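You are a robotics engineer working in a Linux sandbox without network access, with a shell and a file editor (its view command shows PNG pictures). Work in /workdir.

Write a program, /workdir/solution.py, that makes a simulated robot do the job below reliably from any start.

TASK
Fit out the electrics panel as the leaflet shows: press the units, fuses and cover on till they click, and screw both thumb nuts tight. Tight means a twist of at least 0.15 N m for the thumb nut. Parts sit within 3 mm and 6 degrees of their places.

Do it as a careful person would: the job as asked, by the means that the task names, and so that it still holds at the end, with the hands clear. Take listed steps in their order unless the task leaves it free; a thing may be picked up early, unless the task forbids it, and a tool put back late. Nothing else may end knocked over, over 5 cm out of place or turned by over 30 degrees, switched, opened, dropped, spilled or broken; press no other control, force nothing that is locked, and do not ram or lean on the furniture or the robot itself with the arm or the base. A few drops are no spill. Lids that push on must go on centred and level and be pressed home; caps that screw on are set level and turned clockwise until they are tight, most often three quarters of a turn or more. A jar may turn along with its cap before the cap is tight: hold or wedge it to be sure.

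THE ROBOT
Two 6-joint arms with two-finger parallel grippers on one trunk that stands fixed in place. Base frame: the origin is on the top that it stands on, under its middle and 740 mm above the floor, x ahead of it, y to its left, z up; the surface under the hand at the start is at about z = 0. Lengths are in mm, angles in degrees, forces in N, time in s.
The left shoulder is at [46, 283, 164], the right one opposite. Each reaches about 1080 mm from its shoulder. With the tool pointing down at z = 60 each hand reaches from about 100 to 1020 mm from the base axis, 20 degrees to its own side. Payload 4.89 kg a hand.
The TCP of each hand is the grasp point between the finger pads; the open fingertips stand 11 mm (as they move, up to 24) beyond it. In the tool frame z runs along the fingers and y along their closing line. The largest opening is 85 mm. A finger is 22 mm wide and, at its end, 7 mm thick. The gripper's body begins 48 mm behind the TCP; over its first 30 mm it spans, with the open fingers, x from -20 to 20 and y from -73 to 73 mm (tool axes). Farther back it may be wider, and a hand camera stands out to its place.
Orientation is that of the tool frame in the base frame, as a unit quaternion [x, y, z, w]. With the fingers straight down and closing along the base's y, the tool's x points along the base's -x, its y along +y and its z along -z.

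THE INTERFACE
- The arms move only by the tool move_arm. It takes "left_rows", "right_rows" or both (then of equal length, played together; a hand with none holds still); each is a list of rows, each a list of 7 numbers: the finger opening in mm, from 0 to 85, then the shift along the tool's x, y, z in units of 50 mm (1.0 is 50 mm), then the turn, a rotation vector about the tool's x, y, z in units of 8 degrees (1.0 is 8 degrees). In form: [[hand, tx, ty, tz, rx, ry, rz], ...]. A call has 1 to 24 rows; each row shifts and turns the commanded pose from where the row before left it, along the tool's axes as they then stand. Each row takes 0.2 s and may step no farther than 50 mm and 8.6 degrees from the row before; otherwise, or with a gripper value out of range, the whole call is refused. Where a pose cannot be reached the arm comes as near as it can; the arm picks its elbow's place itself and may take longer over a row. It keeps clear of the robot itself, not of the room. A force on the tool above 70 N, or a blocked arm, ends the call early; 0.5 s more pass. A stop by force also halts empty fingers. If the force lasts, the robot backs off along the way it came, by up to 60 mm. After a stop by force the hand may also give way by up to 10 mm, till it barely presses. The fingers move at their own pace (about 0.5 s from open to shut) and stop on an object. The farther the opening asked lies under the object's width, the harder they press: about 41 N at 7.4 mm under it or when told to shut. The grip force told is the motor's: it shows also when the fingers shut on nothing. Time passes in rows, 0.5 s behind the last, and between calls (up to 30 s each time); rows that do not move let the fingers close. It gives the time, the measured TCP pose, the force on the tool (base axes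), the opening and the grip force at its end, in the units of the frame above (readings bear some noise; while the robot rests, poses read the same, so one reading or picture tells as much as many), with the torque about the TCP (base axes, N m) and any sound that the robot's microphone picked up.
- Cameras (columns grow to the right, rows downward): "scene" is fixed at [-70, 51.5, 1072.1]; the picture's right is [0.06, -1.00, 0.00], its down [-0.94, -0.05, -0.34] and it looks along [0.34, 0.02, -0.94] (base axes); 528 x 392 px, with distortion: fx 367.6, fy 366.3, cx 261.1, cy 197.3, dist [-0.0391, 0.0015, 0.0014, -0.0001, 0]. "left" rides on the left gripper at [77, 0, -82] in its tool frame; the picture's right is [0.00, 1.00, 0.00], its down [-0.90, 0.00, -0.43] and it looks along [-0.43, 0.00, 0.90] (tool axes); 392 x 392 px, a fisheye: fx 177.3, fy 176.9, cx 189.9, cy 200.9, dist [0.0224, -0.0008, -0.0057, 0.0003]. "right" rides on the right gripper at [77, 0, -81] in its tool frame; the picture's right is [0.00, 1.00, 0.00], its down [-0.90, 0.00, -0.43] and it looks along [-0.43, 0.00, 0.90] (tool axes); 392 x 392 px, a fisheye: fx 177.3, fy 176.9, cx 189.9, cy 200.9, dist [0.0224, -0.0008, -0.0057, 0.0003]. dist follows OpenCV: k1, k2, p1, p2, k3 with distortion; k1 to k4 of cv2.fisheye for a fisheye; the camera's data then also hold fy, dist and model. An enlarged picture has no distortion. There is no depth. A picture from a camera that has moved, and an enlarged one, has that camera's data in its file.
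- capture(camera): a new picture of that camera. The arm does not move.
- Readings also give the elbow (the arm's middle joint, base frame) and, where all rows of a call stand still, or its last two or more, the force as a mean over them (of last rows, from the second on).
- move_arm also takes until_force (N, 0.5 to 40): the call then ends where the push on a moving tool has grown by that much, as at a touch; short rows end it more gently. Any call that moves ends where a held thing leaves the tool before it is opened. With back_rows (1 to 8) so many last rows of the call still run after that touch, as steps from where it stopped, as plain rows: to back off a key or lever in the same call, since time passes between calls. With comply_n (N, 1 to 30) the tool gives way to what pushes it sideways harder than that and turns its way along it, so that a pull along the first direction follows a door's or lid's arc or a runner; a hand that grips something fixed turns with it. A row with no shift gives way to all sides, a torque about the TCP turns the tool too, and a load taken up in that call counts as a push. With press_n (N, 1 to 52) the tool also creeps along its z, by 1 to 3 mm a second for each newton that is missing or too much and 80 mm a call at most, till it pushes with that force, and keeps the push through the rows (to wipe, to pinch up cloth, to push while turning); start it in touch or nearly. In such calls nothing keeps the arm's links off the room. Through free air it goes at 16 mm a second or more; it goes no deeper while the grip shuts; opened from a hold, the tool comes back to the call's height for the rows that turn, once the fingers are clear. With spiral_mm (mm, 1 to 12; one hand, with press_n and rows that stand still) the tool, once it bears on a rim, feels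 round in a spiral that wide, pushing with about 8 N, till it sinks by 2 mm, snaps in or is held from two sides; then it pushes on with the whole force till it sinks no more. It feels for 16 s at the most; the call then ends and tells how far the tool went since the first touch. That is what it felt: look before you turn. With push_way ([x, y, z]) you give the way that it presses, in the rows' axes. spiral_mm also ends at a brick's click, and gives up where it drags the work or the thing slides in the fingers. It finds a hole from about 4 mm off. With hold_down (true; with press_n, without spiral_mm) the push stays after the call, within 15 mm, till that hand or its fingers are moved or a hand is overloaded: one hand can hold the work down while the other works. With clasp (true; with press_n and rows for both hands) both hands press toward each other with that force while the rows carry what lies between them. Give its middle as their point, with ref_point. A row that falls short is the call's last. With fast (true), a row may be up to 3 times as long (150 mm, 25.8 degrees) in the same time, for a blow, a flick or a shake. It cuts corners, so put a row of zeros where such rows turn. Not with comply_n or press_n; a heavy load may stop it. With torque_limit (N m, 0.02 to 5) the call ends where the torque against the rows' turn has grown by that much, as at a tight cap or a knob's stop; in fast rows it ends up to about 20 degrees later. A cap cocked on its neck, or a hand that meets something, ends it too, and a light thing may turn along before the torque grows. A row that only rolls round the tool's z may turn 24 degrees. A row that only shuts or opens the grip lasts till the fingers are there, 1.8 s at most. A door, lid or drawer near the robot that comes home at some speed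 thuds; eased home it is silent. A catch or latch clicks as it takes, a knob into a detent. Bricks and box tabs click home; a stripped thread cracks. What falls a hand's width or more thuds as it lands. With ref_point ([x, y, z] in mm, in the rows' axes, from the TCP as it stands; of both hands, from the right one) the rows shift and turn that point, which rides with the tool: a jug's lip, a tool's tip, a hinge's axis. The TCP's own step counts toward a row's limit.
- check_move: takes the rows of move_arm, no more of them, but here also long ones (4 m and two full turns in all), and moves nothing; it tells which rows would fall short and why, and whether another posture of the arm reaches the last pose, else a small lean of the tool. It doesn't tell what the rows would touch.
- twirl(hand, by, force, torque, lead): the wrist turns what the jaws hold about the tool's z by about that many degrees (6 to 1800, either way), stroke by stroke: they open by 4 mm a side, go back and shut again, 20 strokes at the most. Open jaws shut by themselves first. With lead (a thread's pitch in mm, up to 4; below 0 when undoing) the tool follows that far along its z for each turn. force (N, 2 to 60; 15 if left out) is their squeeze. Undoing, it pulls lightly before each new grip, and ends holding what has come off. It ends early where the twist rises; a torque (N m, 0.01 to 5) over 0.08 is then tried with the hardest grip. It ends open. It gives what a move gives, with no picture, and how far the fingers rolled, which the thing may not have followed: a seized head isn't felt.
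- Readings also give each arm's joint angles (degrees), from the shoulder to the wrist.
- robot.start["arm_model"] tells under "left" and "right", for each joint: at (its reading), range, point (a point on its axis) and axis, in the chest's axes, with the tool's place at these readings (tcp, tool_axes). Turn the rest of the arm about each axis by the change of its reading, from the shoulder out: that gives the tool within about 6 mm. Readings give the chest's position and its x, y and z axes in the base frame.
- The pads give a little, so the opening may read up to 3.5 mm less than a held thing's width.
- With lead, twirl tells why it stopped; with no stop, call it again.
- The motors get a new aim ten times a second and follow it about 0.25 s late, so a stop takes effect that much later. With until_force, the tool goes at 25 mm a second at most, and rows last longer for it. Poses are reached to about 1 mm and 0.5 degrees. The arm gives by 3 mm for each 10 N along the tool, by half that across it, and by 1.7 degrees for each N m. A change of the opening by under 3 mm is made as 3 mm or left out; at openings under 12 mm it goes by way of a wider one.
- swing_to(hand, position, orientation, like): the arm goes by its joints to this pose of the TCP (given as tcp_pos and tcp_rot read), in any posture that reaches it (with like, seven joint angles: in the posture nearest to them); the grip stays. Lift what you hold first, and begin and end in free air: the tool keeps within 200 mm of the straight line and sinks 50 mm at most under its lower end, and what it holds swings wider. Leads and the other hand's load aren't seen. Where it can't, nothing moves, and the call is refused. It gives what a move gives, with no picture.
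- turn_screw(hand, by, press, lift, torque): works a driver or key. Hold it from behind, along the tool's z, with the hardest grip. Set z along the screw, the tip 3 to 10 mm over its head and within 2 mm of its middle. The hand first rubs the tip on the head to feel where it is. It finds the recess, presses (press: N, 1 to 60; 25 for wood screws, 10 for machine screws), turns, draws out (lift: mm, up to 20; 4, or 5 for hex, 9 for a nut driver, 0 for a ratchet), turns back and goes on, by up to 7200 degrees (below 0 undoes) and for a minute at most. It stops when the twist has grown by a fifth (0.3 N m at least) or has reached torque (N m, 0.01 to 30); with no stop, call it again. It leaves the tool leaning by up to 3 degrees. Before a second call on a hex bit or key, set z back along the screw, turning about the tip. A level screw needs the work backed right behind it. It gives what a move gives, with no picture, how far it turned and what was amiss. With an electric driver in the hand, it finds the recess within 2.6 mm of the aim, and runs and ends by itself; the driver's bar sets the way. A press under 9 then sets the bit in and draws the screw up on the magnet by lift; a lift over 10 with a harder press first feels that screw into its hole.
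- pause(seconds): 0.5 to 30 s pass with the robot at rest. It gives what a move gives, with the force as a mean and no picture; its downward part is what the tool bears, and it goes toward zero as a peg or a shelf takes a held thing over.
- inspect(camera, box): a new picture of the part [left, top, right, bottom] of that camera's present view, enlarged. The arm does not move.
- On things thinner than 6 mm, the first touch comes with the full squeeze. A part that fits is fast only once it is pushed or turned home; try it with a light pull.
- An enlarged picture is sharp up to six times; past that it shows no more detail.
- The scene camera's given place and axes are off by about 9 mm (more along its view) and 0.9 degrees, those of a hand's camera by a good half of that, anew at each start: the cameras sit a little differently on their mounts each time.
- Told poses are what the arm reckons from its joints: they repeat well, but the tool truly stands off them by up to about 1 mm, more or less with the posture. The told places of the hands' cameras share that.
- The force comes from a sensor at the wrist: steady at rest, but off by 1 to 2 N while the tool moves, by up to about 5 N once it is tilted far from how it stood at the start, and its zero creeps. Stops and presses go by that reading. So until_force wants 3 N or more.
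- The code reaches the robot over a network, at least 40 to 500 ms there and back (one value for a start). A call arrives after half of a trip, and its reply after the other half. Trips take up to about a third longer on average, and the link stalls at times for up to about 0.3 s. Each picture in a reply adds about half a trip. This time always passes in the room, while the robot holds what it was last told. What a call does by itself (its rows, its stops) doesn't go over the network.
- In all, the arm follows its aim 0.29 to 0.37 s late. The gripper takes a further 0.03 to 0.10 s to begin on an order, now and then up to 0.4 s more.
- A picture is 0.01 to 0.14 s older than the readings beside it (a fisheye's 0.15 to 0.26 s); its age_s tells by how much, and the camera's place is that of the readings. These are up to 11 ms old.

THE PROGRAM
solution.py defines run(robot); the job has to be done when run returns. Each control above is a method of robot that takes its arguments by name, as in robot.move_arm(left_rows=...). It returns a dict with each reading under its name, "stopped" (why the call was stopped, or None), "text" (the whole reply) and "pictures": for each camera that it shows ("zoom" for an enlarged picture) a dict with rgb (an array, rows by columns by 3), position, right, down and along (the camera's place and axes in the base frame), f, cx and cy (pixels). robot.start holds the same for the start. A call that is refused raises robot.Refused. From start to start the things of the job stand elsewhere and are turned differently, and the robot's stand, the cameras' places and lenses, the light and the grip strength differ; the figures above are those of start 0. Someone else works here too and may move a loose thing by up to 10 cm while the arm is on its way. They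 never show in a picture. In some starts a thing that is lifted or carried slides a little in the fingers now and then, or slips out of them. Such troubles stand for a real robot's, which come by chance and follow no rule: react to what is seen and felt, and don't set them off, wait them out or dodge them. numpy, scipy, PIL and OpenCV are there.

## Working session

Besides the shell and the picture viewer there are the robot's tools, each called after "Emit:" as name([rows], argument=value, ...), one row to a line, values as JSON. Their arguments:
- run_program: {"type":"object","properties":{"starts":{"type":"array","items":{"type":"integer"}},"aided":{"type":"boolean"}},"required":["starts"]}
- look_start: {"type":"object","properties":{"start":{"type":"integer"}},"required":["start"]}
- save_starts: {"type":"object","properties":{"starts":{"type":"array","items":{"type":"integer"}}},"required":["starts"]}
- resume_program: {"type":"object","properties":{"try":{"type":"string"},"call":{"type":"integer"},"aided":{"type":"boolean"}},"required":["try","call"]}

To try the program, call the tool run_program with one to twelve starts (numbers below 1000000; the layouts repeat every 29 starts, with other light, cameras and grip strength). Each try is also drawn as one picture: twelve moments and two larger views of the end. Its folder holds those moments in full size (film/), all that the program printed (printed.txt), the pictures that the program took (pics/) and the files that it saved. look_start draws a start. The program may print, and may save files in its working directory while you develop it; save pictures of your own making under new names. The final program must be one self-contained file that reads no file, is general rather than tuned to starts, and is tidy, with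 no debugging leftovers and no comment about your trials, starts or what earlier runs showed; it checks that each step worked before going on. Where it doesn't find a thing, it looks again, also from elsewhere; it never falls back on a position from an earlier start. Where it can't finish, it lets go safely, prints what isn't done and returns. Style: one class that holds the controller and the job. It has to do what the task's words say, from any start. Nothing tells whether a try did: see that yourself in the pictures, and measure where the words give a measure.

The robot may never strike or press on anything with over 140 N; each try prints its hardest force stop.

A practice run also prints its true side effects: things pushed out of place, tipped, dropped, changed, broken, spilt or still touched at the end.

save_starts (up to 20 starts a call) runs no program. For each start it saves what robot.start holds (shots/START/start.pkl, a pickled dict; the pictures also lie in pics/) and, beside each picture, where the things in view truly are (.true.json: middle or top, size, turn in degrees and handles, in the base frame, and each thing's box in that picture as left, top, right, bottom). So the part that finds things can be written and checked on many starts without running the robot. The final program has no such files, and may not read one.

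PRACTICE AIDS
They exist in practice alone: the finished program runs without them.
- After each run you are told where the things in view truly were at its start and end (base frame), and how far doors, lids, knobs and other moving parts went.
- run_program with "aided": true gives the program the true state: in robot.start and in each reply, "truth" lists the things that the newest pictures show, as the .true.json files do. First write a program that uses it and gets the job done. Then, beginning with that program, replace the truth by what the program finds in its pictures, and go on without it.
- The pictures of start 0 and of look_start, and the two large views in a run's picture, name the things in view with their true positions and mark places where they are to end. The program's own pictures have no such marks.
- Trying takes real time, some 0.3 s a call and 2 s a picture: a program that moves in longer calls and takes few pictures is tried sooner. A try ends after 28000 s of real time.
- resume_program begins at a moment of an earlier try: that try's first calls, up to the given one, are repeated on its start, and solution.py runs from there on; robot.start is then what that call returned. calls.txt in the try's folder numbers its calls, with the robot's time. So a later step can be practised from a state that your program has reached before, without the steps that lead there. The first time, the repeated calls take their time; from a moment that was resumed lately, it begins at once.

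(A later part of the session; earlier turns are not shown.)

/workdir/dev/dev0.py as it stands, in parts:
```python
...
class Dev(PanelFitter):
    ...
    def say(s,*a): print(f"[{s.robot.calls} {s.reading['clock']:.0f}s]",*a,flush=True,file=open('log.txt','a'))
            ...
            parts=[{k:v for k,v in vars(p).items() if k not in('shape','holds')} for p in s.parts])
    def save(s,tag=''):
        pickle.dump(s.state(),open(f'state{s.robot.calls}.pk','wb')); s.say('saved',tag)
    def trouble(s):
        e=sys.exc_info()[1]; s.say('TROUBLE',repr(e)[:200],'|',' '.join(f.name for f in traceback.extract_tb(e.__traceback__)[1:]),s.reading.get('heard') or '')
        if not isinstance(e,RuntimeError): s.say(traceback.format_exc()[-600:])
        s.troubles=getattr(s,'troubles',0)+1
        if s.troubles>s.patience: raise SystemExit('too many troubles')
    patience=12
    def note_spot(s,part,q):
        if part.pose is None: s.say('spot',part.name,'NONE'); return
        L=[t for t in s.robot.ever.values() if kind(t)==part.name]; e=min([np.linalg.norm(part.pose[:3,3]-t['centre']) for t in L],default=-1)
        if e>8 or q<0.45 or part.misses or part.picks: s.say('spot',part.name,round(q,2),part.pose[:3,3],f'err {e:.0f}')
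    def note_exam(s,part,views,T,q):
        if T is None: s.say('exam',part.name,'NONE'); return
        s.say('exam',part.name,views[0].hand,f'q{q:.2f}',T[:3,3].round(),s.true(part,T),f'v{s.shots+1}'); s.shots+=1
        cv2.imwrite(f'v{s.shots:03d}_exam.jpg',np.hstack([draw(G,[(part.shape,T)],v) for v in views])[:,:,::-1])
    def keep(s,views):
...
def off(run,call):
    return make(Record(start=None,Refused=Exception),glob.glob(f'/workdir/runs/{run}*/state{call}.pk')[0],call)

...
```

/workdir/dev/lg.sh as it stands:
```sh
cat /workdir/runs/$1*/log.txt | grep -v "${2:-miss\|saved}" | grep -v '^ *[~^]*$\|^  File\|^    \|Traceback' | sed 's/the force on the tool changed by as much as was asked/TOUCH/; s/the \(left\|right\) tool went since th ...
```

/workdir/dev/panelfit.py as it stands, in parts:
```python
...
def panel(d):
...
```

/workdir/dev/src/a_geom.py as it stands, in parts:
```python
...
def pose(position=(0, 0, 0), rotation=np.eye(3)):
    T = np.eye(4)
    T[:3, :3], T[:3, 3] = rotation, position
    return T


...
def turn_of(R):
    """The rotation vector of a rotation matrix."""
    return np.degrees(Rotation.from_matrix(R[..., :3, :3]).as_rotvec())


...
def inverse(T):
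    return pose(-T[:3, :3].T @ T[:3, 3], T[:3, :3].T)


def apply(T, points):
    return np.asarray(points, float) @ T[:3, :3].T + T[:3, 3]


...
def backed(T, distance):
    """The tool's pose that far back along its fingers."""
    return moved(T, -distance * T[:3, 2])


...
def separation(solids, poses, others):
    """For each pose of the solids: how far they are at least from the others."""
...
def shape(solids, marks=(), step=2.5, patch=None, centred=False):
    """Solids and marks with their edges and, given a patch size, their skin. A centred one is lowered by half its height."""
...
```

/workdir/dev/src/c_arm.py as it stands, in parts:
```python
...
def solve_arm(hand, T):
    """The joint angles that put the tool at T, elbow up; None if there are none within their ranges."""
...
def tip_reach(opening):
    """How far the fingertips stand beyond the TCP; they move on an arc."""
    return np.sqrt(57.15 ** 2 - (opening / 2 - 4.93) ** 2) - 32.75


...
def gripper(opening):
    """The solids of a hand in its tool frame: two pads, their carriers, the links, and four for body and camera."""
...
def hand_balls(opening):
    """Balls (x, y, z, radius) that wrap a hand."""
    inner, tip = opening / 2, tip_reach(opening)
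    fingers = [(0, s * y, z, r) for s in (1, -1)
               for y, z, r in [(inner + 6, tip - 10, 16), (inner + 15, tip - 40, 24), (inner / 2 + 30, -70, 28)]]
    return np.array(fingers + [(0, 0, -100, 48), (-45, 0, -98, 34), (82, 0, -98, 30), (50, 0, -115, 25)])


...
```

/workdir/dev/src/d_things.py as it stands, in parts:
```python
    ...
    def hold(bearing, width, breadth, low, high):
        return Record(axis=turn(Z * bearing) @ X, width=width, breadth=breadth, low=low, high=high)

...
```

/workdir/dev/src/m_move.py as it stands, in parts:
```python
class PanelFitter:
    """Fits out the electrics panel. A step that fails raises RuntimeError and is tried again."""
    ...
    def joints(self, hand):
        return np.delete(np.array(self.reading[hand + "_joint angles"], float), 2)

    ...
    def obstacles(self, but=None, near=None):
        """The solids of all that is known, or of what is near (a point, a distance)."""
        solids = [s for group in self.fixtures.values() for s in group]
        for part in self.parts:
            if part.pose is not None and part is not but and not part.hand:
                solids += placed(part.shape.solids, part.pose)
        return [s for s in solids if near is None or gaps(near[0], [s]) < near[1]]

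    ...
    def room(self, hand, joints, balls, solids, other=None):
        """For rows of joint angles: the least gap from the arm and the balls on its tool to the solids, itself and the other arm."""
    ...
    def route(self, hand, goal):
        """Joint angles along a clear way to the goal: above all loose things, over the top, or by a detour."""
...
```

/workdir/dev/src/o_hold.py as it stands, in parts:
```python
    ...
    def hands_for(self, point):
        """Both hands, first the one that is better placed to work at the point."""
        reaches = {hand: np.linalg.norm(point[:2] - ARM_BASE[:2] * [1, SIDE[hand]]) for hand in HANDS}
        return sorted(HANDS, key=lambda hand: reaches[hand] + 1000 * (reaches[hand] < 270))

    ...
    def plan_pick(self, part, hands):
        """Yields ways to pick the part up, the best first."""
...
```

Emit:
run_program(starts=[2,5,8,11], aided=true)

```text
start 2: the program ran to its end; ended at 1081 s after 568 calls; force stops 2, the hardest at 77 N; side effects: none; picture: runs/022_start2/film.png
truly, at the start (base frame, mm): bike battery middle [439.0, 243.0, 58.0], turned -19.0 degrees; battery clamp bar middle [348.0, 217.0, 26.0], turned -90.0 degrees; thumb nut middle [147.0, 325.0, 7.0], turned 61.0 degrees; thumb nut middle [203.0, -110.0, 19.0], turned 67.0 degrees; red blade fuse middle [149.0, 69.0, 3.0], turned -141.0 degrees; blue blade fuse middle [289.0, 187.0, 15.0], turned 15.0 degrees; yellow blade fuse middle [179.0, 300.0, 8.0], turned -171.0 degrees; green blade fuse middle [297.0, 154.0, 15.0], turned -76.0 degrees; fuse cover middle [155.0, -246.0, 20.0], turned -177.0 degrees; ignition unit middle [467.0, -237.0, 38.0], turned 71.0 degrees; finned regulator middle [340.0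, -326.0, 25.0], turned 172.0 degrees; starter relay middle [311.0, -245.0, 26.0], turned 36.0 degrees; flasher can middle [342.0, -395.0, 27.0], turned 87.0 degrees; electrics leaflet middle [625.0, -55.0, 133.0], turned -90.0 degrees; electrics panel middle [363.0, -45.0, 76.0], turned -90.0 degrees; electrics board middle [343.0, -45.0, 11.0], turned -90.0 degrees
truly, at the end (base frame, mm): bike battery middle [439.0, 243.0, 58.0], turned -19.0 degrees; battery clamp bar middle [348.0, 217.0, 26.0], turned -90.0 degrees; thumb nut middle [147.0, 325.0, 7.0], turned 61.0 degrees; thumb nut middle [203.0, -110.0, 19.0], turned 67.0 degrees; red blade fuse middle [315.0, 63.0, 49.0], turned -90.0 degrees; blue blade fuse middle [315.0, 39.0, 49.0], turned 90.0 degrees; yellow blade fuse middle [178.0, 300.0, 8.0], turned -167.0 degrees; green blade fuse middle [297.0, 153.0, 15.0], turned -76.0 degrees; fuse cover middle [154.0, -246.0, 20.0], turned -177.0 degrees; ignition unit middle [421.0, -130.0, 61.0], turned -90.0 degrees; finned regulator middle [367.0, -130.0, 57.0], turned 90.0 degrees; starter relay middle [311.0, -85.0, 54.0], turned 90.0 degrees; flasher can middle [311.0, -150.0, 57.0], turned -90.0 degrees; orange washing basket middle [318.0, 483.0, 43.0], turned -94.0 degrees; blue work shirt middle [341.0, 490.0, 48.0], its own corners (two of the hem, then the upper outer ends) [[338.0, 584.0, 8.0], [360.0, 478.0, 6.0], [216.0, 577.0, 16.0], [405.0, 555.0, 5.0]], the middle of its top edge [301.0, 380.0, 8.0], 12% lying open; electrics board middle [343.0, -45.0, 11.0], turned -90.0 degrees
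regulator: the left hand was stopped: stopped in row 3 (left hand): the held thing left the tool; the commanded pose is now the measured one
yellow fuse: no way was found to grasp it
yellow fuse: the right hand falls short
yellow fuse: no way was found to grasp it
yellow fuse: no way was found to grasp it
yellow fuse: no way was found to grasp it
yellow fuse: no way was found to grasp it
yellow fuse: no way was found to grasp it
yellow fuse: there is no clear way for the right hand
yellow fuse: there is no clear way for the right hand
yellow fuse: there is no clear way for the right hand
yellow fuse: there is no clear way for the right hand
yellow fuse: there is no clear way for the right hand
too many troubles

start 5: the program ran to its end; ended at 1439 s after 799 calls; force stops 0; side effects: none; picture: runs/022_start5/film.png
truly, at the start (base frame, mm): bike battery middle [473.0, 344.0, 58.0], turned -164.0 degrees; battery clamp bar middle [348.0, 317.0, 26.0], turned -90.0 degrees; thumb nut middle [163.0, 68.0, 7.0], turned 171.0 degrees; thumb nut middle [260.0, 361.0, 19.0], turned -5.0 degrees; red blade fuse middle [214.0, 130.0, 15.0], turned 170.0 degrees; blue blade fuse middle [124.0, 273.0, 3.0], turned -107.0 degrees; yellow blade fuse middle [220.0, 89.0, 15.0], turned 53.0 degrees; green blade fuse middle [163.0, 0.0, 3.0], turned 115.0 degrees; fuse cover middle [142.0, -113.0, 19.0], turned 177.0 degrees; ignition unit middle [508.0, -148.0, 21.0], turned -90.0 degrees; finned regulator middle [521.0, -255.0, 18.0], turned -67.0 degrees; starter relay middle [393.0, -166.0, 26.0], turned 50.0 degrees; flasher can middle [457.0, -444.0, 15.0], turned -90.0 degrees; electrics leaflet middle [619.0, 44.0, 133.0], turned -88.0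 degrees; blue work shirt middle [385.0, 565.0, 48.0], its own corners (two of the hem, then the upper outer ends) [[376.0, 659.0, 8.0], [404.0, 554.0, 6.0], [253.0, 643.0, 16.0], [444.0, 635.0, 5.0]], the middle of its top edge [353.0, 453.0, 8.0], 12% lying open; orange washing basket middle [362.0, 556.0, 43.0], turned -90.0 degrees
truly, at the end (base frame, mm): bike battery middle [473.0, 344.0, 58.0], turned -164.0 degrees; battery clamp bar middle [348.0, 317.0, 26.0], turned -90.0 degrees; thumb nut middle [163.0, 68.0, 7.0], turned 171.0 degrees; thumb nut middle [260.0, 361.0, 19.0], turned -5.0 degrees; red blade fuse middle [315.0, 163.0, 49.0], turned -90.0 degrees; blue blade fuse middle [272.0, -166.0, 22.0], turned 165.0 degrees; yellow blade fuse middle [220.0, 89.0, 15.0], turned 53.0 degrees; green blade fuse middle [163.0, 0.0, 3.0], turned 115.0 degrees; fuse cover middle [142.0, -113.0, 19.0], turned 177.0 degrees; ignition unit middle [421.0, -30.0, 61.0], turned -90.0 degrees; finned regulator middle [367.0, -30.0, 57.0], turned 90.0 degrees; starter relay middle [311.0, 15.0, 54.0], turned -1.0 degrees; flasher can middle [311.0, -50.0, 57.0], turned 90.0 degrees; blue work shirt middle [385.0, 565.0, 48.0], its own corners (two of the hem, then the upper outer ends) [[376.0, 659.0, 8.0], [404.0, 554.0, 6.0], [253.0, 643.0, 16.0], [444.0, 635.0, 5.0]], the middle of its top edge [353.0, 453.0, 8.0], 12% lying open; orange washing basket middle [362.0, 556.0, 43.0], turned -90.0 degrees
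regulator: there is no clear way for the left hand
blue fuse: there is no clear way for the left hand
blue fuse: there is no clear way for the left hand
Not fitted: blue fuse, yellow fuse, green fuse, cover, battery, clamp bar, thumb nut, thumb nut

start 8: the program ran to its end; ended at 895 s after 400 calls; force stops 0; side effects: el relay is still touched; picture: runs/022_start8/film.png
truly, at the start (base frame, mm): bike battery middle [467.0, 304.0, 58.0], turned 23.0 degrees; battery clamp bar middle [348.0, 217.0, 26.0], turned -90.0 degrees; thumb nut middle [295.0, 342.0, 7.0], turned 169.0 degrees; thumb nut middle [165.0, 250.0, 7.0], turned 95.0 degrees; red blade fuse middle [178.0, -57.0, 3.0], turned -67.0 degrees; blue blade fuse middle [138.0, 247.0, 3.0], turned -76.0 degrees; yellow blade fuse middle [255.0, 319.0, 15.0], turned 98.0 degrees; green blade fuse middle [270.0, 197.0, 15.0], turned 140.0 degrees; fuse cover middle [233.0, -310.0, 25.0], turned -90.0 degrees; ignition unit middle [465.0, -304.0, 38.0], turned -46.0 degrees; finned regulator middle [433.0, -415.0, 25.0], turned 139.0 degrees; starter relay middle [343.0, -270.0, 32.0], turned -90.0 degrees; flasher can middle [389.0, -316.0, 27.0], turned 49.0 degrees; electrics leaflet middle [620.0, -29.0, 133.0], turned -91.0 degrees; electrics panel middle [363.0, -45.0, 76.0], turned -90.0 degrees; electrics board middle [343.0, -45.0, 11.0], turned -90.0 degrees
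truly, at the end (base frame, mm): bike battery middle [467.0, 304.0, 58.0], turned 23.0 degrees; battery clamp bar middle [348.0, 217.0, 26.0], turned -90.0 degrees; thumb nut middle [295.0, 342.0, 7.0], turned 169.0 degrees; thumb nut middle [165.0, 250.0, 7.0], turned 95.0 degrees; red blade fuse middle [178.0, -57.0, 3.0], turned -67.0 degrees; blue blade fuse middle [138.0, 247.0, 3.0], turned -76.0 degrees; yellow blade fuse middle [255.0, 320.0, 15.0], turned 98.0 degrees; green blade fuse middle [270.0, 197.0, 15.0], turned 140.0 degrees; fuse cover middle [233.0, -310.0, 25.0], turned -90.0 degrees; ignition unit middle [421.0, -130.0, 61.0], turned -90.0 degrees; finned regulator middle [367.0, -130.0, 57.0], turned 90.0 degrees; starter relay middle [261.0, -101.0, 146.0], turned 83.0 degrees; flasher can middle [311.0, -150.0, 57.0], turned -90.0 degrees; electrics panel middle [363.0, -45.0, 76.0], turned -90.0 degrees; electrics board middle [343.0, -45.0, 11.0], turned -90.0 degrees; electrics leaflet middle [620.0, -29.0, 133.0], turned -91.0 degrees
flasher: there is no clear way for the right hand
flasher: there is no clear way for the right hand
flasher: it did not go in
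flasher: it did not go in
flasher: it did not go in
flasher: it did not go in
relay: it is no longer where it was
relay: the fingers met something on the way
relay: the fingers met something on the way
relay: there is no clear way for the left hand
relay: there is no clear way for the left hand
relay: there is no clear way for the left hand
relay: there is no clear way for the left hand
too many troubles

start 11: the program ran to its end; ended at 1973 s after 1087 calls; force stops 1, the hardest at 70 N; side effects: el bar is still touched; picture: runs/022_start11/film.png
truly, at the start (base frame, mm): bike battery middle [496.0, 267.0, 58.0], turned -125.0 degrees; battery clamp bar middle [348.0, 217.0, 26.0], turned -90.0 degrees; thumb nut middle [169.0, 287.0, 7.0], turned 127.0 degrees; thumb nut middle [208.0, 337.0, 7.0], turned -117.0 degrees; red blade fuse middle [219.0, -20.0, 15.0], turned 128.0 degrees; blue blade fuse middle [250.0, 317.0, 15.0], turned 88.0 degrees; yellow blade fuse middle [247.0, 42.0, 15.0], turned -165.0 degrees; green blade fuse middle [226.0, 97.0, 15.0], turned 157.0 degrees; fuse cover middle [233.0, -310.0, 25.0], turned -90.0 degrees; ignition unit middle [466.0, -219.0, 24.0], turned 68.0 degrees; finned regulator middle [385.0, -346.0, 25.0], turned -49.0 degrees; starter relay middle [334.0, -222.0, 26.0], turned 132.0 degrees; flasher can middle [483.0, -477.0, 15.0], turned 127.0 degrees; electrics leaflet middle [618.0, -45.0, 133.0], turned -90.0 degrees; electrics panel middle [363.0, -45.0, 76.0], turned -90.0 degrees; electrics board middle [343.0, -45.0, 11.0], turned -90.0 degrees
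truly, at the end (base frame, mm): bike battery middle [414.0, 10.0, 78.0], turned -90.0 degrees; battery clamp bar middle [282.0, -123.0, 250.0], turned 99.0 degrees; thumb nut middle [169.0, 287.0, 7.0], turned 127.0 degrees; thumb nut middle [208.0, 337.0, 7.0], turned -117.0 degrees; red blade fuse middle [315.0, 63.0, 49.0], turned -90.0 degrees; blue blade fuse middle [315.0, 39.0, 49.0], turned -90.0 degrees; yellow blade fuse middle [315.0, 15.0, 49.0], turned -90.0 degrees; green blade fuse middle [315.0, -9.0, 49.0], turned -90.0 degrees; fuse cover middle [315.0, 27.0, 51.0], turned -90.0 degrees; ignition unit middle [421.0, -130.0, 61.0], turned -90.0 degrees; finned regulator middle [367.0, -130.0, 57.0], turned 90.0 degrees; starter relay middle [311.0, -85.0, 54.0], turned 0.0 degrees; flasher can middle [311.0, -150.0, 57.0], turned 93.0 degrees; electrics panel middle [363.0, -45.0, 76.0], turned -90.0 degrees; electrics board middle [343.0, -45.0, 11.0], turned -90.0 degrees; blue work shirt middle [341.0, 498.0, 48.0], its own corners (two of the hem, then the upper outer ends) [[333.0, 592.0, 8.0], [361.0, 487.0, 6.0], [211.0, 577.0, 16.0], [401.0, 568.0, 5.0]], the middle of its top edge [309.0, 386.0, 8.0], 12% lying open
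cover: it is no longer where it was
cover: it was not made out from close by
clamp bar: the fingers did not shut on it
clamp bar: there is no clear way for the left hand
clamp bar: the right hand falls short
clamp bar: there is no room to put it down
clamp bar: there is no room to put it down
clamp bar: there is no room to put it down
clamp bar: there is no room to put it down
clamp bar: there is no room to put it down
clamp bar: there is no room to put it down
clamp bar: there is no room to put it down
put_down: there is no room to put it down
too many troubles
```

```bash
cd /workdir/dev; bash lg.sh 022_start2 'miss\|saved\|pads' 170 | sed -n 1,200p | awk 'NR<75 || /TROUBLE/' 
```

```text
[28 29s] plate [369.5 -40.9] 1.75
[66 80s] ----- ignition unit
[74 121s] exam ignition unit right q1.19 [467. -238. 39.] err [-0.3 -1.5 1.2] tilt 2.4/3 v1
[79 139s] plan right True -0.25 24 [0. 0. 29.6] [-0. 0. -1.]
[80 139s] pre ignition unit right b0.82 [-0.8 0.9 0. ] [0.1 0. -0.1] err [0.3 -2.5 1.1] tilt 2.5/3 v2
[83 144s] close_on off [-0. 0.1 -0.8 -0.1 0.1 0.1] F [0.2 -0.1 0.2] M [0.02, 0.01, 0.01] op 38.1 []
[88 148s] held ignition unit right b0.86 [1.1 -0. 0.5] [-0.1 0.3 0.1] err [1. -2.6 0. ] tilt 2.5/2 v3
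[93 162s] held ignition unit right b0.87 [0.2 -0. -0.2] [-0.1 0.3 0. ] err [-0.8 -1.3 0.9] tilt 0.2/1 v4
[94 162s] panel b0.84 [-1.3 -0. 0.6] [-0.1 -0. -0.1] v5
[97 167s] felt off [0.7 -0.5 3.7 0.5 -0.2 0.3] F [0.3 0.1 -1.2] M [0.02, -0.16, -0.02] op 24.1 ['TOUCH']
[98 178s] pressed off [1.2 0.8 0.2 -0.7 -0.3 -0. ] F [-0. 0.6 8.1] M [-0.09, 0.03, -0.02] op 24.1 ['went: [0.0, 0.9, -1.2]', 'heard: snap', 'SANK']
[100 180s] ----- regulator
[108 194s] exam regulator right q1.00 [340. -327. 25.] err [0.3 -0.9 0.5] tilt 89.9/90 v6
[114 210s] plan left False -1.52 46 [-10.3 0. 1.1] [-0. 0. -1.]
[115 210s] pre regulator left b0.66 [1.1 0.6 -0. ] [-0. 0. 0.] err [1.1 0. 0.5] tilt 89.8/90 v7
[118 216s] close_on off [0.3 -0.4 -5.1 -0.3 0. -0.3] F [0.5 0.4 2.8] M [0.02, 0.09, -0.01] op 60.5 []
[121 220s] TROUBLE RuntimeError('the left hand was stopped: stopped in row 3 (left hand): the held thing left the tool; the commanded pose is now the measured one') | adv
[130 242s] spot regulator 0.77 [343.8 -326.6 27.4] err 4
[137 256s] exam regulator right q1.03 [342. -326. 25.] err [0.3 -1.8 0. ] tilt 89.8/90 v8
[143 274s] plan left False -1.61 46 [10.3 -0. 1.1] [-0. 0. -1.]
[144 274s] pre regulator left b0.72 [-1. 0.5 0. ] [0. -0.1 -0.1] err [-0.1 -0.7 0. ] tilt 89.8/90 v9
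[147 280s] close_on off [0.2 0. -4.4 0. 0. 0. ] F [-0.6 0.2 1.9] M [0.01, -0.05, 0.0] op 59.9 ['TOUCH']
[153 285s] held regulator left b0.69 [-1. -0. -0.] [0.1 -0.8 0. ] err [-0.9 -0.3 0.3] tilt 89.0/90 v10
[158 304s] held regulator left b0.62 [-0.2 -0. 0.4] [0. 0.8 0. ] err [0.1 -1.6 0.2] tilt 39.1/39 v11
[162 310s] taker regulator right b0.81 [-1.3 0.6 -0.5] [-0. -0.1 -0. ] err [1.2 -1. 0.5] tilt 39.0/39 v12
[165 314s] close_on off [-0.2 0.6 -0.3 -0.2 0.3 0.1] F [-0.5 -1.7 -2.3] M [0.37, -0.01, -0.1] op 38.1 []
[170 319s] held regulator right b0.86 [0.1 0.1 0.7] [-0.1 -0.5 -0.1] err [1.5 -0.6 -0.3] tilt 38.5/39 v13
[176 333s] held regulator right b0.86 [-0. -0. 0.] [-0. -0. 0.] err [-0.7 -0.1 -0.2] tilt 0.3/1 v14
[177 333s] panel b0.83 [-1.4 -0. 0.9] [-0.1 -0.1 -0.1] v15
[180 338s] felt off [1. 0.2 6.6 0.3 0.2 -0. ] F [0.2 0.1 0.5] M [0.06, -0.02, 0.0] op 26.0 ['TOUCH']
[181 345s] pressed off [1.3 1.3 -0.7 -1.4 0.4 0.3] F [0. 0.8 8.2] M [-0.08, -0.02, 0.01] op 26.0 ['went: [0.4, 0.9, -1.3]', 'heard: snap', 'SANK']
[183 348s] ----- flasher
[192 366s] exam flasher right q1.07 [342. -396. 27.] err [-0. -1.2 0.4] tilt 90.6/90 v16
[195 370s] plan right False -4.6 30 [3.4 -18.4 20.2] [-0.2 -0. -1. ]
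[196 370s] pre flasher right b0.73 [-0. 0.6 0. ] [0. 0. 0.] err [0. -0.6 0.3] tilt 90.6/90 v17
[199 374s] close_on off [0.4 0.2 -0. 0.3 0.1 0.3] F [0.3 -0.1 0.2] M [-0.01, 0.05, -0.01] op 44.5 []
[204 379s] held flasher right b0.81 [0.1 0.1 -0.2] [-0.1 0. 0. ] err [0.3 -0.6 0.9] tilt 90.6/91 v18
[208 387s] held flasher right b0.81 [-0.1 -0. 0.1] [-0. 0.1 0.2] err [0.3 -0.2 0.7] tilt 61.1/61 v19
[212 393s] taker flasher left b0.77 [0.6 0.8 0.7] [-0. 0. 0.] err [-0.1 0. -0.3] tilt 61.2/61 v20
[215 398s] close_on off [-0.3 0.1 0.9 -0.2 0.2 0.3] F [2.4 0.2 -1.6] M [-0.08, 0.24, -0.08] op 42.0 []
[220 402s] held flasher left b0.81 [0. -0. -0.6] [-0. 0.1 -0. ] err [0. 0.5 -0.1] tilt 61.6/61 v21
[225 415s] held flasher left b0.79 [0.4 0.1 -0.4] [-0.1 -0.1 -0. ] err [-0.5 -0.4 0.6] tilt 0.3/0 v22
[226 415s] panel b0.87 [-0.3 0.1 0.7] [-0. 0. -0.1] v23
[232 422s] felt off [0.2 -0.2 6.7 -0.2 0.3 0.2] F [0.4 0. 0.1] M [0.05, 0.06, 0.03] op 29.7 ['TOUCH']
[233 428s] pressed off [-0.1 0. 0. 0.1 -0.4 -0.9] F [0.3 0.5 9. ] M [-0.04, 0.09, 0.0] op 29.7 ['went: [-0.4, 0.3, -1.2]', 'heard: snap', 'SANK']
[235 431s] ----- relay
[245 450s] exam relay right q1.10 [311. -246. 26.] err [-0.2 -0.6 0.4] tilt 90.0/90 v24
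[248 456s] plan right False -1.99 28 [0. 25.1 1.8] [0. -0. -1.]
[249 456s] pre relay right b0.77 [-0.5 -0. -0. ] [0. 0. -0.1] err [0.2 -0.3 0.4] tilt 90.0/90 v25
[252 460s] close_on off [0.6 -0.6 -0.7 -0. -0.1 0.1] F [-0.2 0. 0. ] M [0.0, -0.04, 0.01] op 42.3 []
[257 465s] held relay right b0.80 [-0.1 0. -0.1] [-0.1 -1.1 -0.1] err [-0.2 -0.3 0.5] tilt 91.2/90 v26
[261 475s] held relay right b0.71 [-0.3 -0.1 0.1] [0. 0. -0.1] err [1.4 -2.4 -1.4] tilt 52.5/51 v27
[266 488s] taker relay left b0.79 [-0.6 1.2 -0.3] [0.1 -0. -0.1] err [0.5 -2. 0.2] tilt 52.4/51 v28
[269 493s] close_on off [-0.2 -0.5 0.1 0.2 0.1 -0.1] F [0.8 -0.9 -1.6] M [-0.13, -0.06, -0.04] op 41.2 []
[274 498s] held relay left b0.73 [0.7 0.1 -1. ] [0.1 -1. 0. ] err [0.4 -0.3 1.1] tilt 52.1/52 v29
[282 519s] held relay left b0.80 [-0.1 -0. -0.1] [0. -0.2 -0. ] err [-0.2 0.3 0.8] tilt 0.2/1 v30
[283 519s] panel b0.69 [-0.4 0.2 1.1] [0. 0.1 -0.1] v31
[286 524s] felt off [0.4 0.1 2.9 0.1 -0.1 0.3] F [1. 0. 0.7] M [0.03, 0.02, 0.01] op 28.0 ['TOUCH']
[287 531s] pressed off [0.2 0. -0.6 -0.2 -0.7 0.2] F [-0.1 -0.1 8.9] M [0.09, 0.05, 0.01] op 28.0 ['went: [-0.2, 0.3, -1.3]', 'heard: snap', 'SANK']
[289 533s] ----- red fuse
[297 543s] exam red fuse left q1.06 [149. 69. 3.] err [0.4 -0. 0.4] tilt 87.1/87 v32
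[300 552s] plan left False -4.08 19 [0. -22.9 -8.3] [0. 0. -1.]
[301 552s] pre red fuse left b0.86 [-0.1 1. -0. ] [-0. -0. 0.1] err [1. -0.9 0.4] tilt 87.1/87 v33
[304 557s] close_on off [0.1 0.1 -1.9 -0.1 0.1 -0.2] F [-0.4 0.3 1.1] M [-0.02, -0.03, -0.01] op 33.3 ['TOUCH']
[310 562s] held red fuse left b0.80 [-0.2 0.1 -0.3] [0. -0.5 -0.2] err [-0.1 -0.9 0.2] tilt 87.6/87 v34
[317 582s] held red fuse left b0.76 [-0.1 -0. 0.2] [-0. -0.5 0. ] err [-1.2 -0.9 0.2] tilt 38.9/38 v35
[320 587s] taker red fuse right b0.79 [-1.7 0.9 -1.2] [0. 0. 0.] err [1.2 -0.7 1. ] tilt 38.8/38 v36
[323 592s] close_on off [-0.3 0.5 -2.8 -0. -0.2 0.1] F [-0.3 -2. -2.5] M [0.42, -0.05, -0.04] op 17.6 []
[328 596s] held red fuse right b0.67 [0.3 0.1 0.3] [0. -0.2 0. ] err [2.1 -0.5 0.4] tilt 38.6/38 v37
[334 613s] held red fuse right b0.70 [0.7 -0. 0.6] [0.1 0.1 0. ] err [0.7 -1.8 1.7] tilt 0.3/1 v38
[335 613s] panel b0.71 [-0.9 -0.9 0.1] [0. -0. 0.] v39
[341 620s] felt off [-0.5 0.8 8.4 0. -0.3 0.2] F [0.5 -0.4 0.8] M [0.08, 0.05, 0.01] op 6.4 ['TOUCH']
[342 624s] pressed off [1. 1.9 1.1 -0.1 -0.3 0.2] F [-0.6 -0.4 11.9] M [0.12, -0.07, 0.0] op 6.4 ['went: [1.2, 1.4, -7.3]', 'heard: snap', 'SANK']
[344 626s] ----- blue fuse
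[456 836s] TROUBLE RuntimeError('no way was found to grasp it') | advance pick pick 
[460 846s] TROUBLE RuntimeError('the right hand falls short') | advance pick examine tour go travel 
[481 886s] TROUBLE RuntimeError('no way was found to grasp it') | advance pick pick 
[505 937s] TROUBLE RuntimeError('no way was found to grasp it') | advance pick pick 
[524 987s] TROUBLE RuntimeError('no way was found to grasp it') | advance pick pick 
[547 1031s] TROUBLE RuntimeError('no way was found to grasp it') | advance pick pick 
[568 1081s] TROUBLE RuntimeError('no way was found to grasp it') | advance pick pick 
[568 1081s] TROUBLE RuntimeError('there is no clear way for the right hand') | advance pick examine tour make_room park go 
[568 1081s] TROUBLE RuntimeError('there is no clear way for the right hand') | advance pick examine tour make_room park go 
[568 1081s] TROUBLE RuntimeError('there is no clear way for the right hand') | advance pick examine tour make_room park go 
[568 1081s] TROUBLE RuntimeError('there is no clear way for the right hand') | advance pick examine tour make_room park go 
[568 1081s] TROUBLE RuntimeError('there is no clear way for the right hand') | advance pick examine tour make_room park go 
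```

```bash
cd /workdir/dev; bash lg.sh 022_start2 'miss\|saved\|pads' 170 | sed -n '/yellow fuse/,$p' | head -24; grep -n "force" ../runs/022_start2/calls.txt | grep -v until_force | head; sed -n '455,461p' ../runs/022_start2/calls.txt | cut -c1-250; head -30 ../runs/022_start2/printed.txt | tail -3; ls ../runs/022_start2 | grep -v "^v\|state"
```

```text
[431 786s] ----- yellow fuse
[443 803s] exam thumb nut right q1.03 [148. 323. 8.] err [1. -1.5 1.3] tilt 0.8/0 v55
[443 803s] exam yellow fuse right q1.07 [179. 298. 9.] err [0.8 -2. 1. ] tilt 63.6/64 v56
[449 814s] exam thumb nut right q1.04 [148. 323. 9.] err [1. -1.5 2.3] tilt 0.3/0 v57
[456 836s] TROUBLE RuntimeError('no way was found to grasp it') | advance pick pick 
[460 846s] TROUBLE RuntimeError('the right hand falls short') | advance pick examine tour go travel 
[466 857s] exam yellow fuse right q1.07 [179. 299. 9.] err [1.1 -1.3 1. ] tilt 63.8/64 v58
[472 866s] exam thumb nut right q1.03 [148. 324. 9.] err [1.5 -0.8 1.5] tilt 0.2/0 v59
[481 886s] TROUBLE RuntimeError('no way was found to grasp it') | advance pick pick 
[487 895s] exam yellow fuse right q1.09 [180. 299. 9.] err [1.6 -1.1 1. ] tilt 63.7/64 v60
[493 903s] exam thumb nut right q1.02 [149. 324. 9.] err [1.8 -0.8 1.7] tilt 0.1/0 v61
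[505 937s] TROUBLE RuntimeError('no way was found to grasp it') | advance pick pick 
[510 952s] exam yellow fuse right q0.97 [179. 299. 9.] err [1.4 -0.8 0.9] tilt 64.2/64 v62
[516 960s] exam thumb nut right q1.01 [149. 325. 8.] err [1.6 -0.3 1.2] tilt 0.1/0 v63
[524 987s] TROUBLE RuntimeError('no way was found to grasp it') | advance pick pick 
[532 1000s] exam yellow fuse right q1.03 [179. 299. 8.] err [0.6 -1.2 -0.4] tilt 64.4/64 v64
[538 1008s] exam thumb nut right q1.02 [149. 325. 8.] err [1.8 -0.2 1.2] tilt 0.2/0 v65
[547 1031s] TROUBLE RuntimeError('no way was found to grasp it') | advance pick pick 
[553 1040s] exam yellow fuse right q1.09 [179. 299. 9.] err [1.3 -1.1 0.9] tilt 63.7/64 v66
[559 1048s] exam thumb nut right q1.02 [149. 324. 9.] err [1.8 -0.8 1.6] tilt 0.2/0 v67
[568 1081s] TROUBLE RuntimeError('no way was found to grasp it') | advance pick pick 
[568 1081s] TROUBLE RuntimeError('there is no clear way for the right hand') | advance pick examine tour make_room park go 
[568 1081s] TROUBLE RuntimeError('there is no clear way for the right hand') | advance pick examine tour make_room park go 
[568 1081s] TROUBLE RuntimeError('there is no clear way for the right hand') | advance pick examine tour make_room park go 
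455 835.3 s move_arm
456 836.2 s move_arm
457 842.8 s move_arm
458 843.7 s move_arm
459 844.6 s move_arm
460 845.5 s move_arm
461 850.0 s move_arm
yellow fuse: there is no clear way for the right hand
yellow fuse: there is no clear way for the right hand
too many troubles
calls.txt
film
film.png
log.txt
pics
printed.txt
solution.py
```

View /workdir/runs/022_start2/film.png

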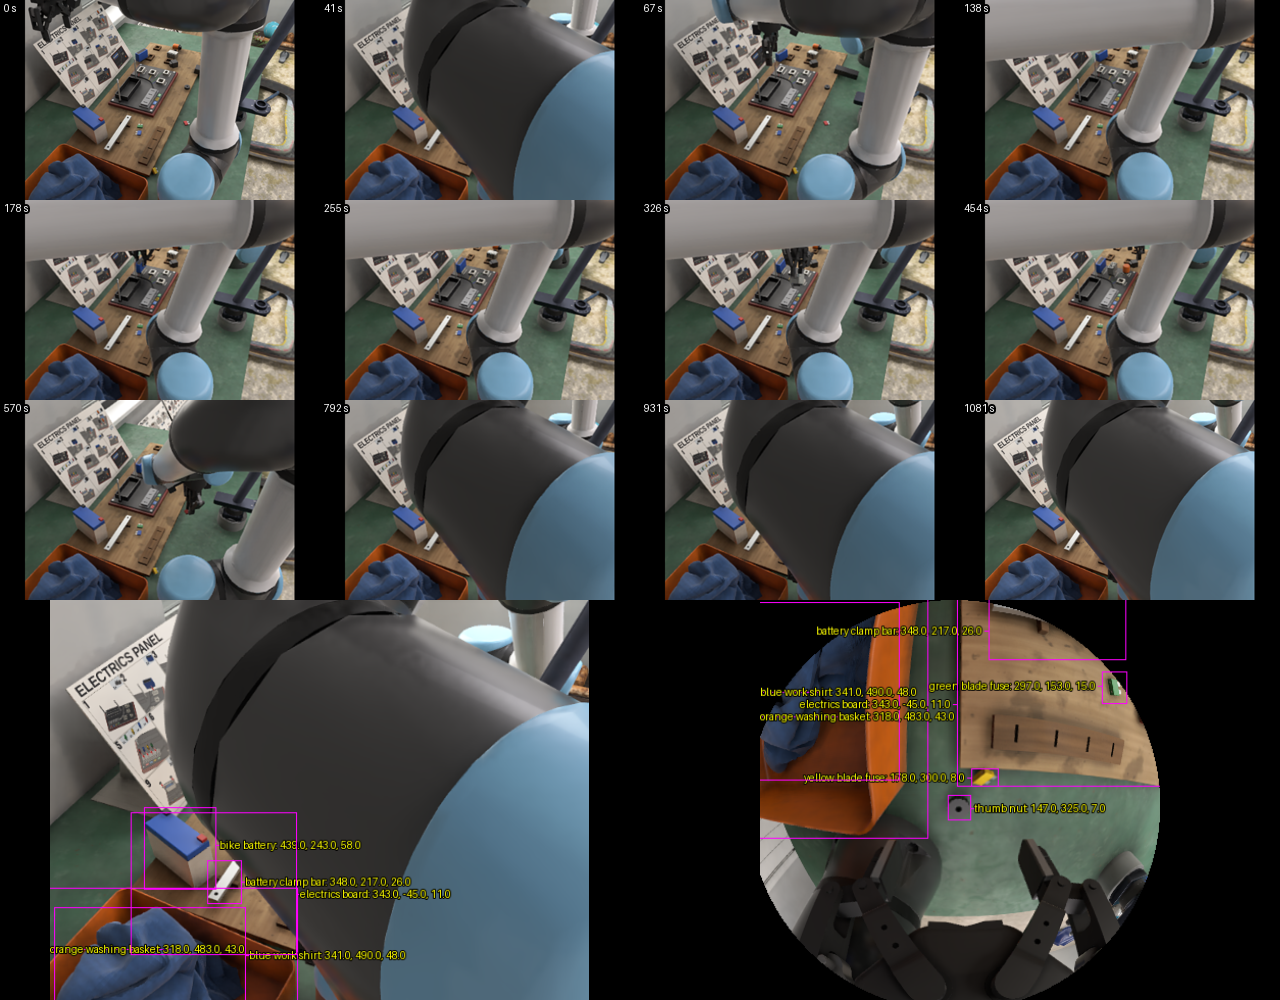

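```bash
cd /workdir/dev; python - <<'E'
p='/workdir/dev/dev0.py'; s=open(p).read()
s=s.replace('''    patience=12
''','''    patience=8
    def call(s,control,**a):
        r=PanelFitter.call(s,control,**a)
        if r['stopped'] and 'as was asked' not in r['stopped'] and control!='twirl' or r.get('heard') and 'snap' not in r['heard']: s.say('STOP',r['stopped'],r.get('heard'),[f.name for f in traceback.extract_stack()[-6:-2]])
        return r
    def in_reach(s,hand,T):
        step = inverse(s.aim[hand]) @ T
        t=s.robot.check_move(**{hand + "_rows": [np.r_[s.jaws[hand], step[:3, 3] / 50, turn_of(step) / 8].tolist()]})["text"]
        if "fall short" in t: s.say('GUARD',t[:260].replace('\\n',' '),T[:3,3],T[:3,2],T[:3,0])
        return "fall short" not in t
''')
open(p,'w').write(s)
E
cat > t_plan.py <<'E'
from dev0 import *
j=off(sys.argv[1],int(sys.argv[2])); j.say=print
for i in map(int,sys.argv[3:]):
    p=j.parts[i]; print(p.name,p.pose[:3,3],p.pose[:3,2],{h:j.joints(h) for h in HANDS}); t0=time.time()
    for plan in itertools.islice(j.plan_pick(p,j.hands_for(p.pose[:3,3])),8):
        T=p.pose@plan.grasp; rise = 22 + tip_reach(plan.hold.width) - apply(inverse(plan.grasp), p.shape.hull)[:, 2].min(); q=solve_arm(plan.hand,backed(T,rise))
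        base=[s for s in STAND[-4:]]
        print(plan.hand,plan.direct,round(plan.worth,2),plan.hold.width,plan.opening,'z',(T[:3,2]*10),'x',T[:3,0]*10,'base',separation(gripper(plan.opening),T[None],base).round(),'room',j.room(plan.hand,[q],hand_balls(85),j.obstacles(),j.joints(OTHER[plan.hand])).round(),j.route(plan.hand,q) is not None,round(time.time()-t0))
E
ls ../runs/022_start2/state* | tr '\n' ' ' | sed 's/..\/runs\/022_start2\///g'; python t_plan.py 022_start2 456 6 11 12
```

```text
state100.pk state121.pk state130.pk state153.pk state170.pk state183.pk state204.pk state220.pk state235.pk state257.pk state274.pk state289.pk state310.pk state328.pk state344.pk state370.pk state385.pk state400.pk state416.pk state431.pk state456.pk state460.pk state481.pk state505.pk state524.pk state547.pk state568.pk state66.pk state88.pk yellow fuse [178.8 298.    9. ] [0.4 0.8 0.4] {'left': array([122.2, -15.2,  50.2,  35. ,  90.1,  60. ]), 'right': array([ 68.4,  43.8,  66.9, 103.2,  82.5,  31.3])}
thumb nut [ 203.7 -110.1   19.1] [-0.1 -0.   1. ] {'left': array([122.2, -15.2,  50.2,  35. ,  90.1,  60. ]), 'right': array([ 68.4,  43.8,  66.9, 103.2,  82.5,  31.3])}
left True -1.37 23 37.0 z [  0.6   0.4 -10. ] x [10.   0.3  0.6] base [206.] room [-54.] False 14
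left True -1.37 23 37.0 z [  0.6   0.4 -10. ] x [-10.   -0.3  -0.6] base [206.] room [-54.] False 15
left True -1.37 23 37.0 z [  0.6   0.4 -10. ] x [-5.3  8.5 -0. ] base [209.] room [-54.] False 17
left True -1.37 23 37.0 z [  0.6   0.4 -10. ] x [-4.7 -8.8 -0.6] base [166.] room [-54.] False 19
left True -1.37 23 37.0 z [  0.6   0.4 -10. ] x [4.7 8.8 0.6] base [212.] room [-54.] False 21
left True -1.37 23 37.0 z [  0.6   0.4 -10. ] x [-8.5 -5.2 -0.7] base [185.] room [-54.] False 23
left True -1.37 23 37.0 z [  0.6   0.4 -10. ] x [8.5 5.2 0.7] base [215.] room [-54.] False 25
left True -1.37 23 37.0 z [  0.6   0.4 -10. ] x [10.   0.3  0.6] base [206.] room [-54.] False 27
thumb nut [148.  323.5   9.3] [ 0. -0.  1.] {'left': array([122.2, -15.2,  50.2,  35. ,  90.1,  60. ]), 'right': array([ 68.4,  43.8,  66.9, 103.2,  82.5,  31.3])}
right True -1.72 23 29.0 z [ -0.   0. -10.] x [ -0.9 -10.   -0. ] base [13.] room [4.] False 6
right True -1.76 23 29.0 z [ -0.   0. -10.] x [ -0.9 -10.   -0. ] base [13.] room [4.] False 7
right True -1.81 23 29.0 z [ -0.   0. -10.] x [ -0.9 -10.   -0. ] base [13.] room [4.] False 9
right True -1.81 23 29.0 z [ -0.   0. -10.] x [ -0.9 -10.   -0. ] base [13.] room [4.] False 10
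right False -5.54 23 37.0 z [-1.9 -0.8 -9.8] x [-8.9 -4.1  2.1] base [7.] room [-4.] True 10
right False -5.54 23 37.0 z [-1.9 -0.8 -9.8] x [-8.9 -4.1  2.1] base [8.] room [-4.] True 10
right False -5.61 23 37.0 z [-1.9 -0.8 -9.8] x [-8.9 -4.1  2.1] base [8.] room [-4.] True 11
right False -5.64 23 37.0 z [ 0.2  2.1 -9.8] x [-0.9 -9.7 -2.1] base [23.] room [18.] False 12
```

```bash
cd /workdir/dev; python -c "
import cv2;im=cv2.imread('/workdir/runs/022_start2/v056_exam.jpg');cv2.imwrite('a.png',cv2.resize(im,None,fx=.55,fy=.55,interpolation=cv2.INTER_AREA))"; python - <<'E'
from dev0 import *
j=off('022_start2',456); np.set_printoptions(precision=2); print(j.parts[6].pose, j.panel['right'][:3,3])
for s in j.fixtures['basket'][:1]: print(s.corners.round())
E
grep -n "" ../runs/022_start2/log.txt | grep -i "stop" | head -5 | cut -c1-200
```

```text
[[  0.7    0.61   0.37 178.8 ]
 [ -0.56   0.14   0.81 298.04]
 [  0.45  -0.78   0.44   9.04]
 [  0.     0.     0.     1.  ]] [363.87 -45.9    0.  ]
[[[467. 576.   0.]
  [187. 592.   0.]
  [175. 383.   0.]
  [455. 367.   0.]]

 [[477. 586.  85.]
  [178. 603.  85.]
  [165. 373.  85.]
  [464. 356.  85.]]]
26:[121 220s] TROUBLE RuntimeError('the left hand was stopped: stopped in row 3 (left hand): the held thing left the tool; the commanded pose is now the measured one') | advance pick slide travel 
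```

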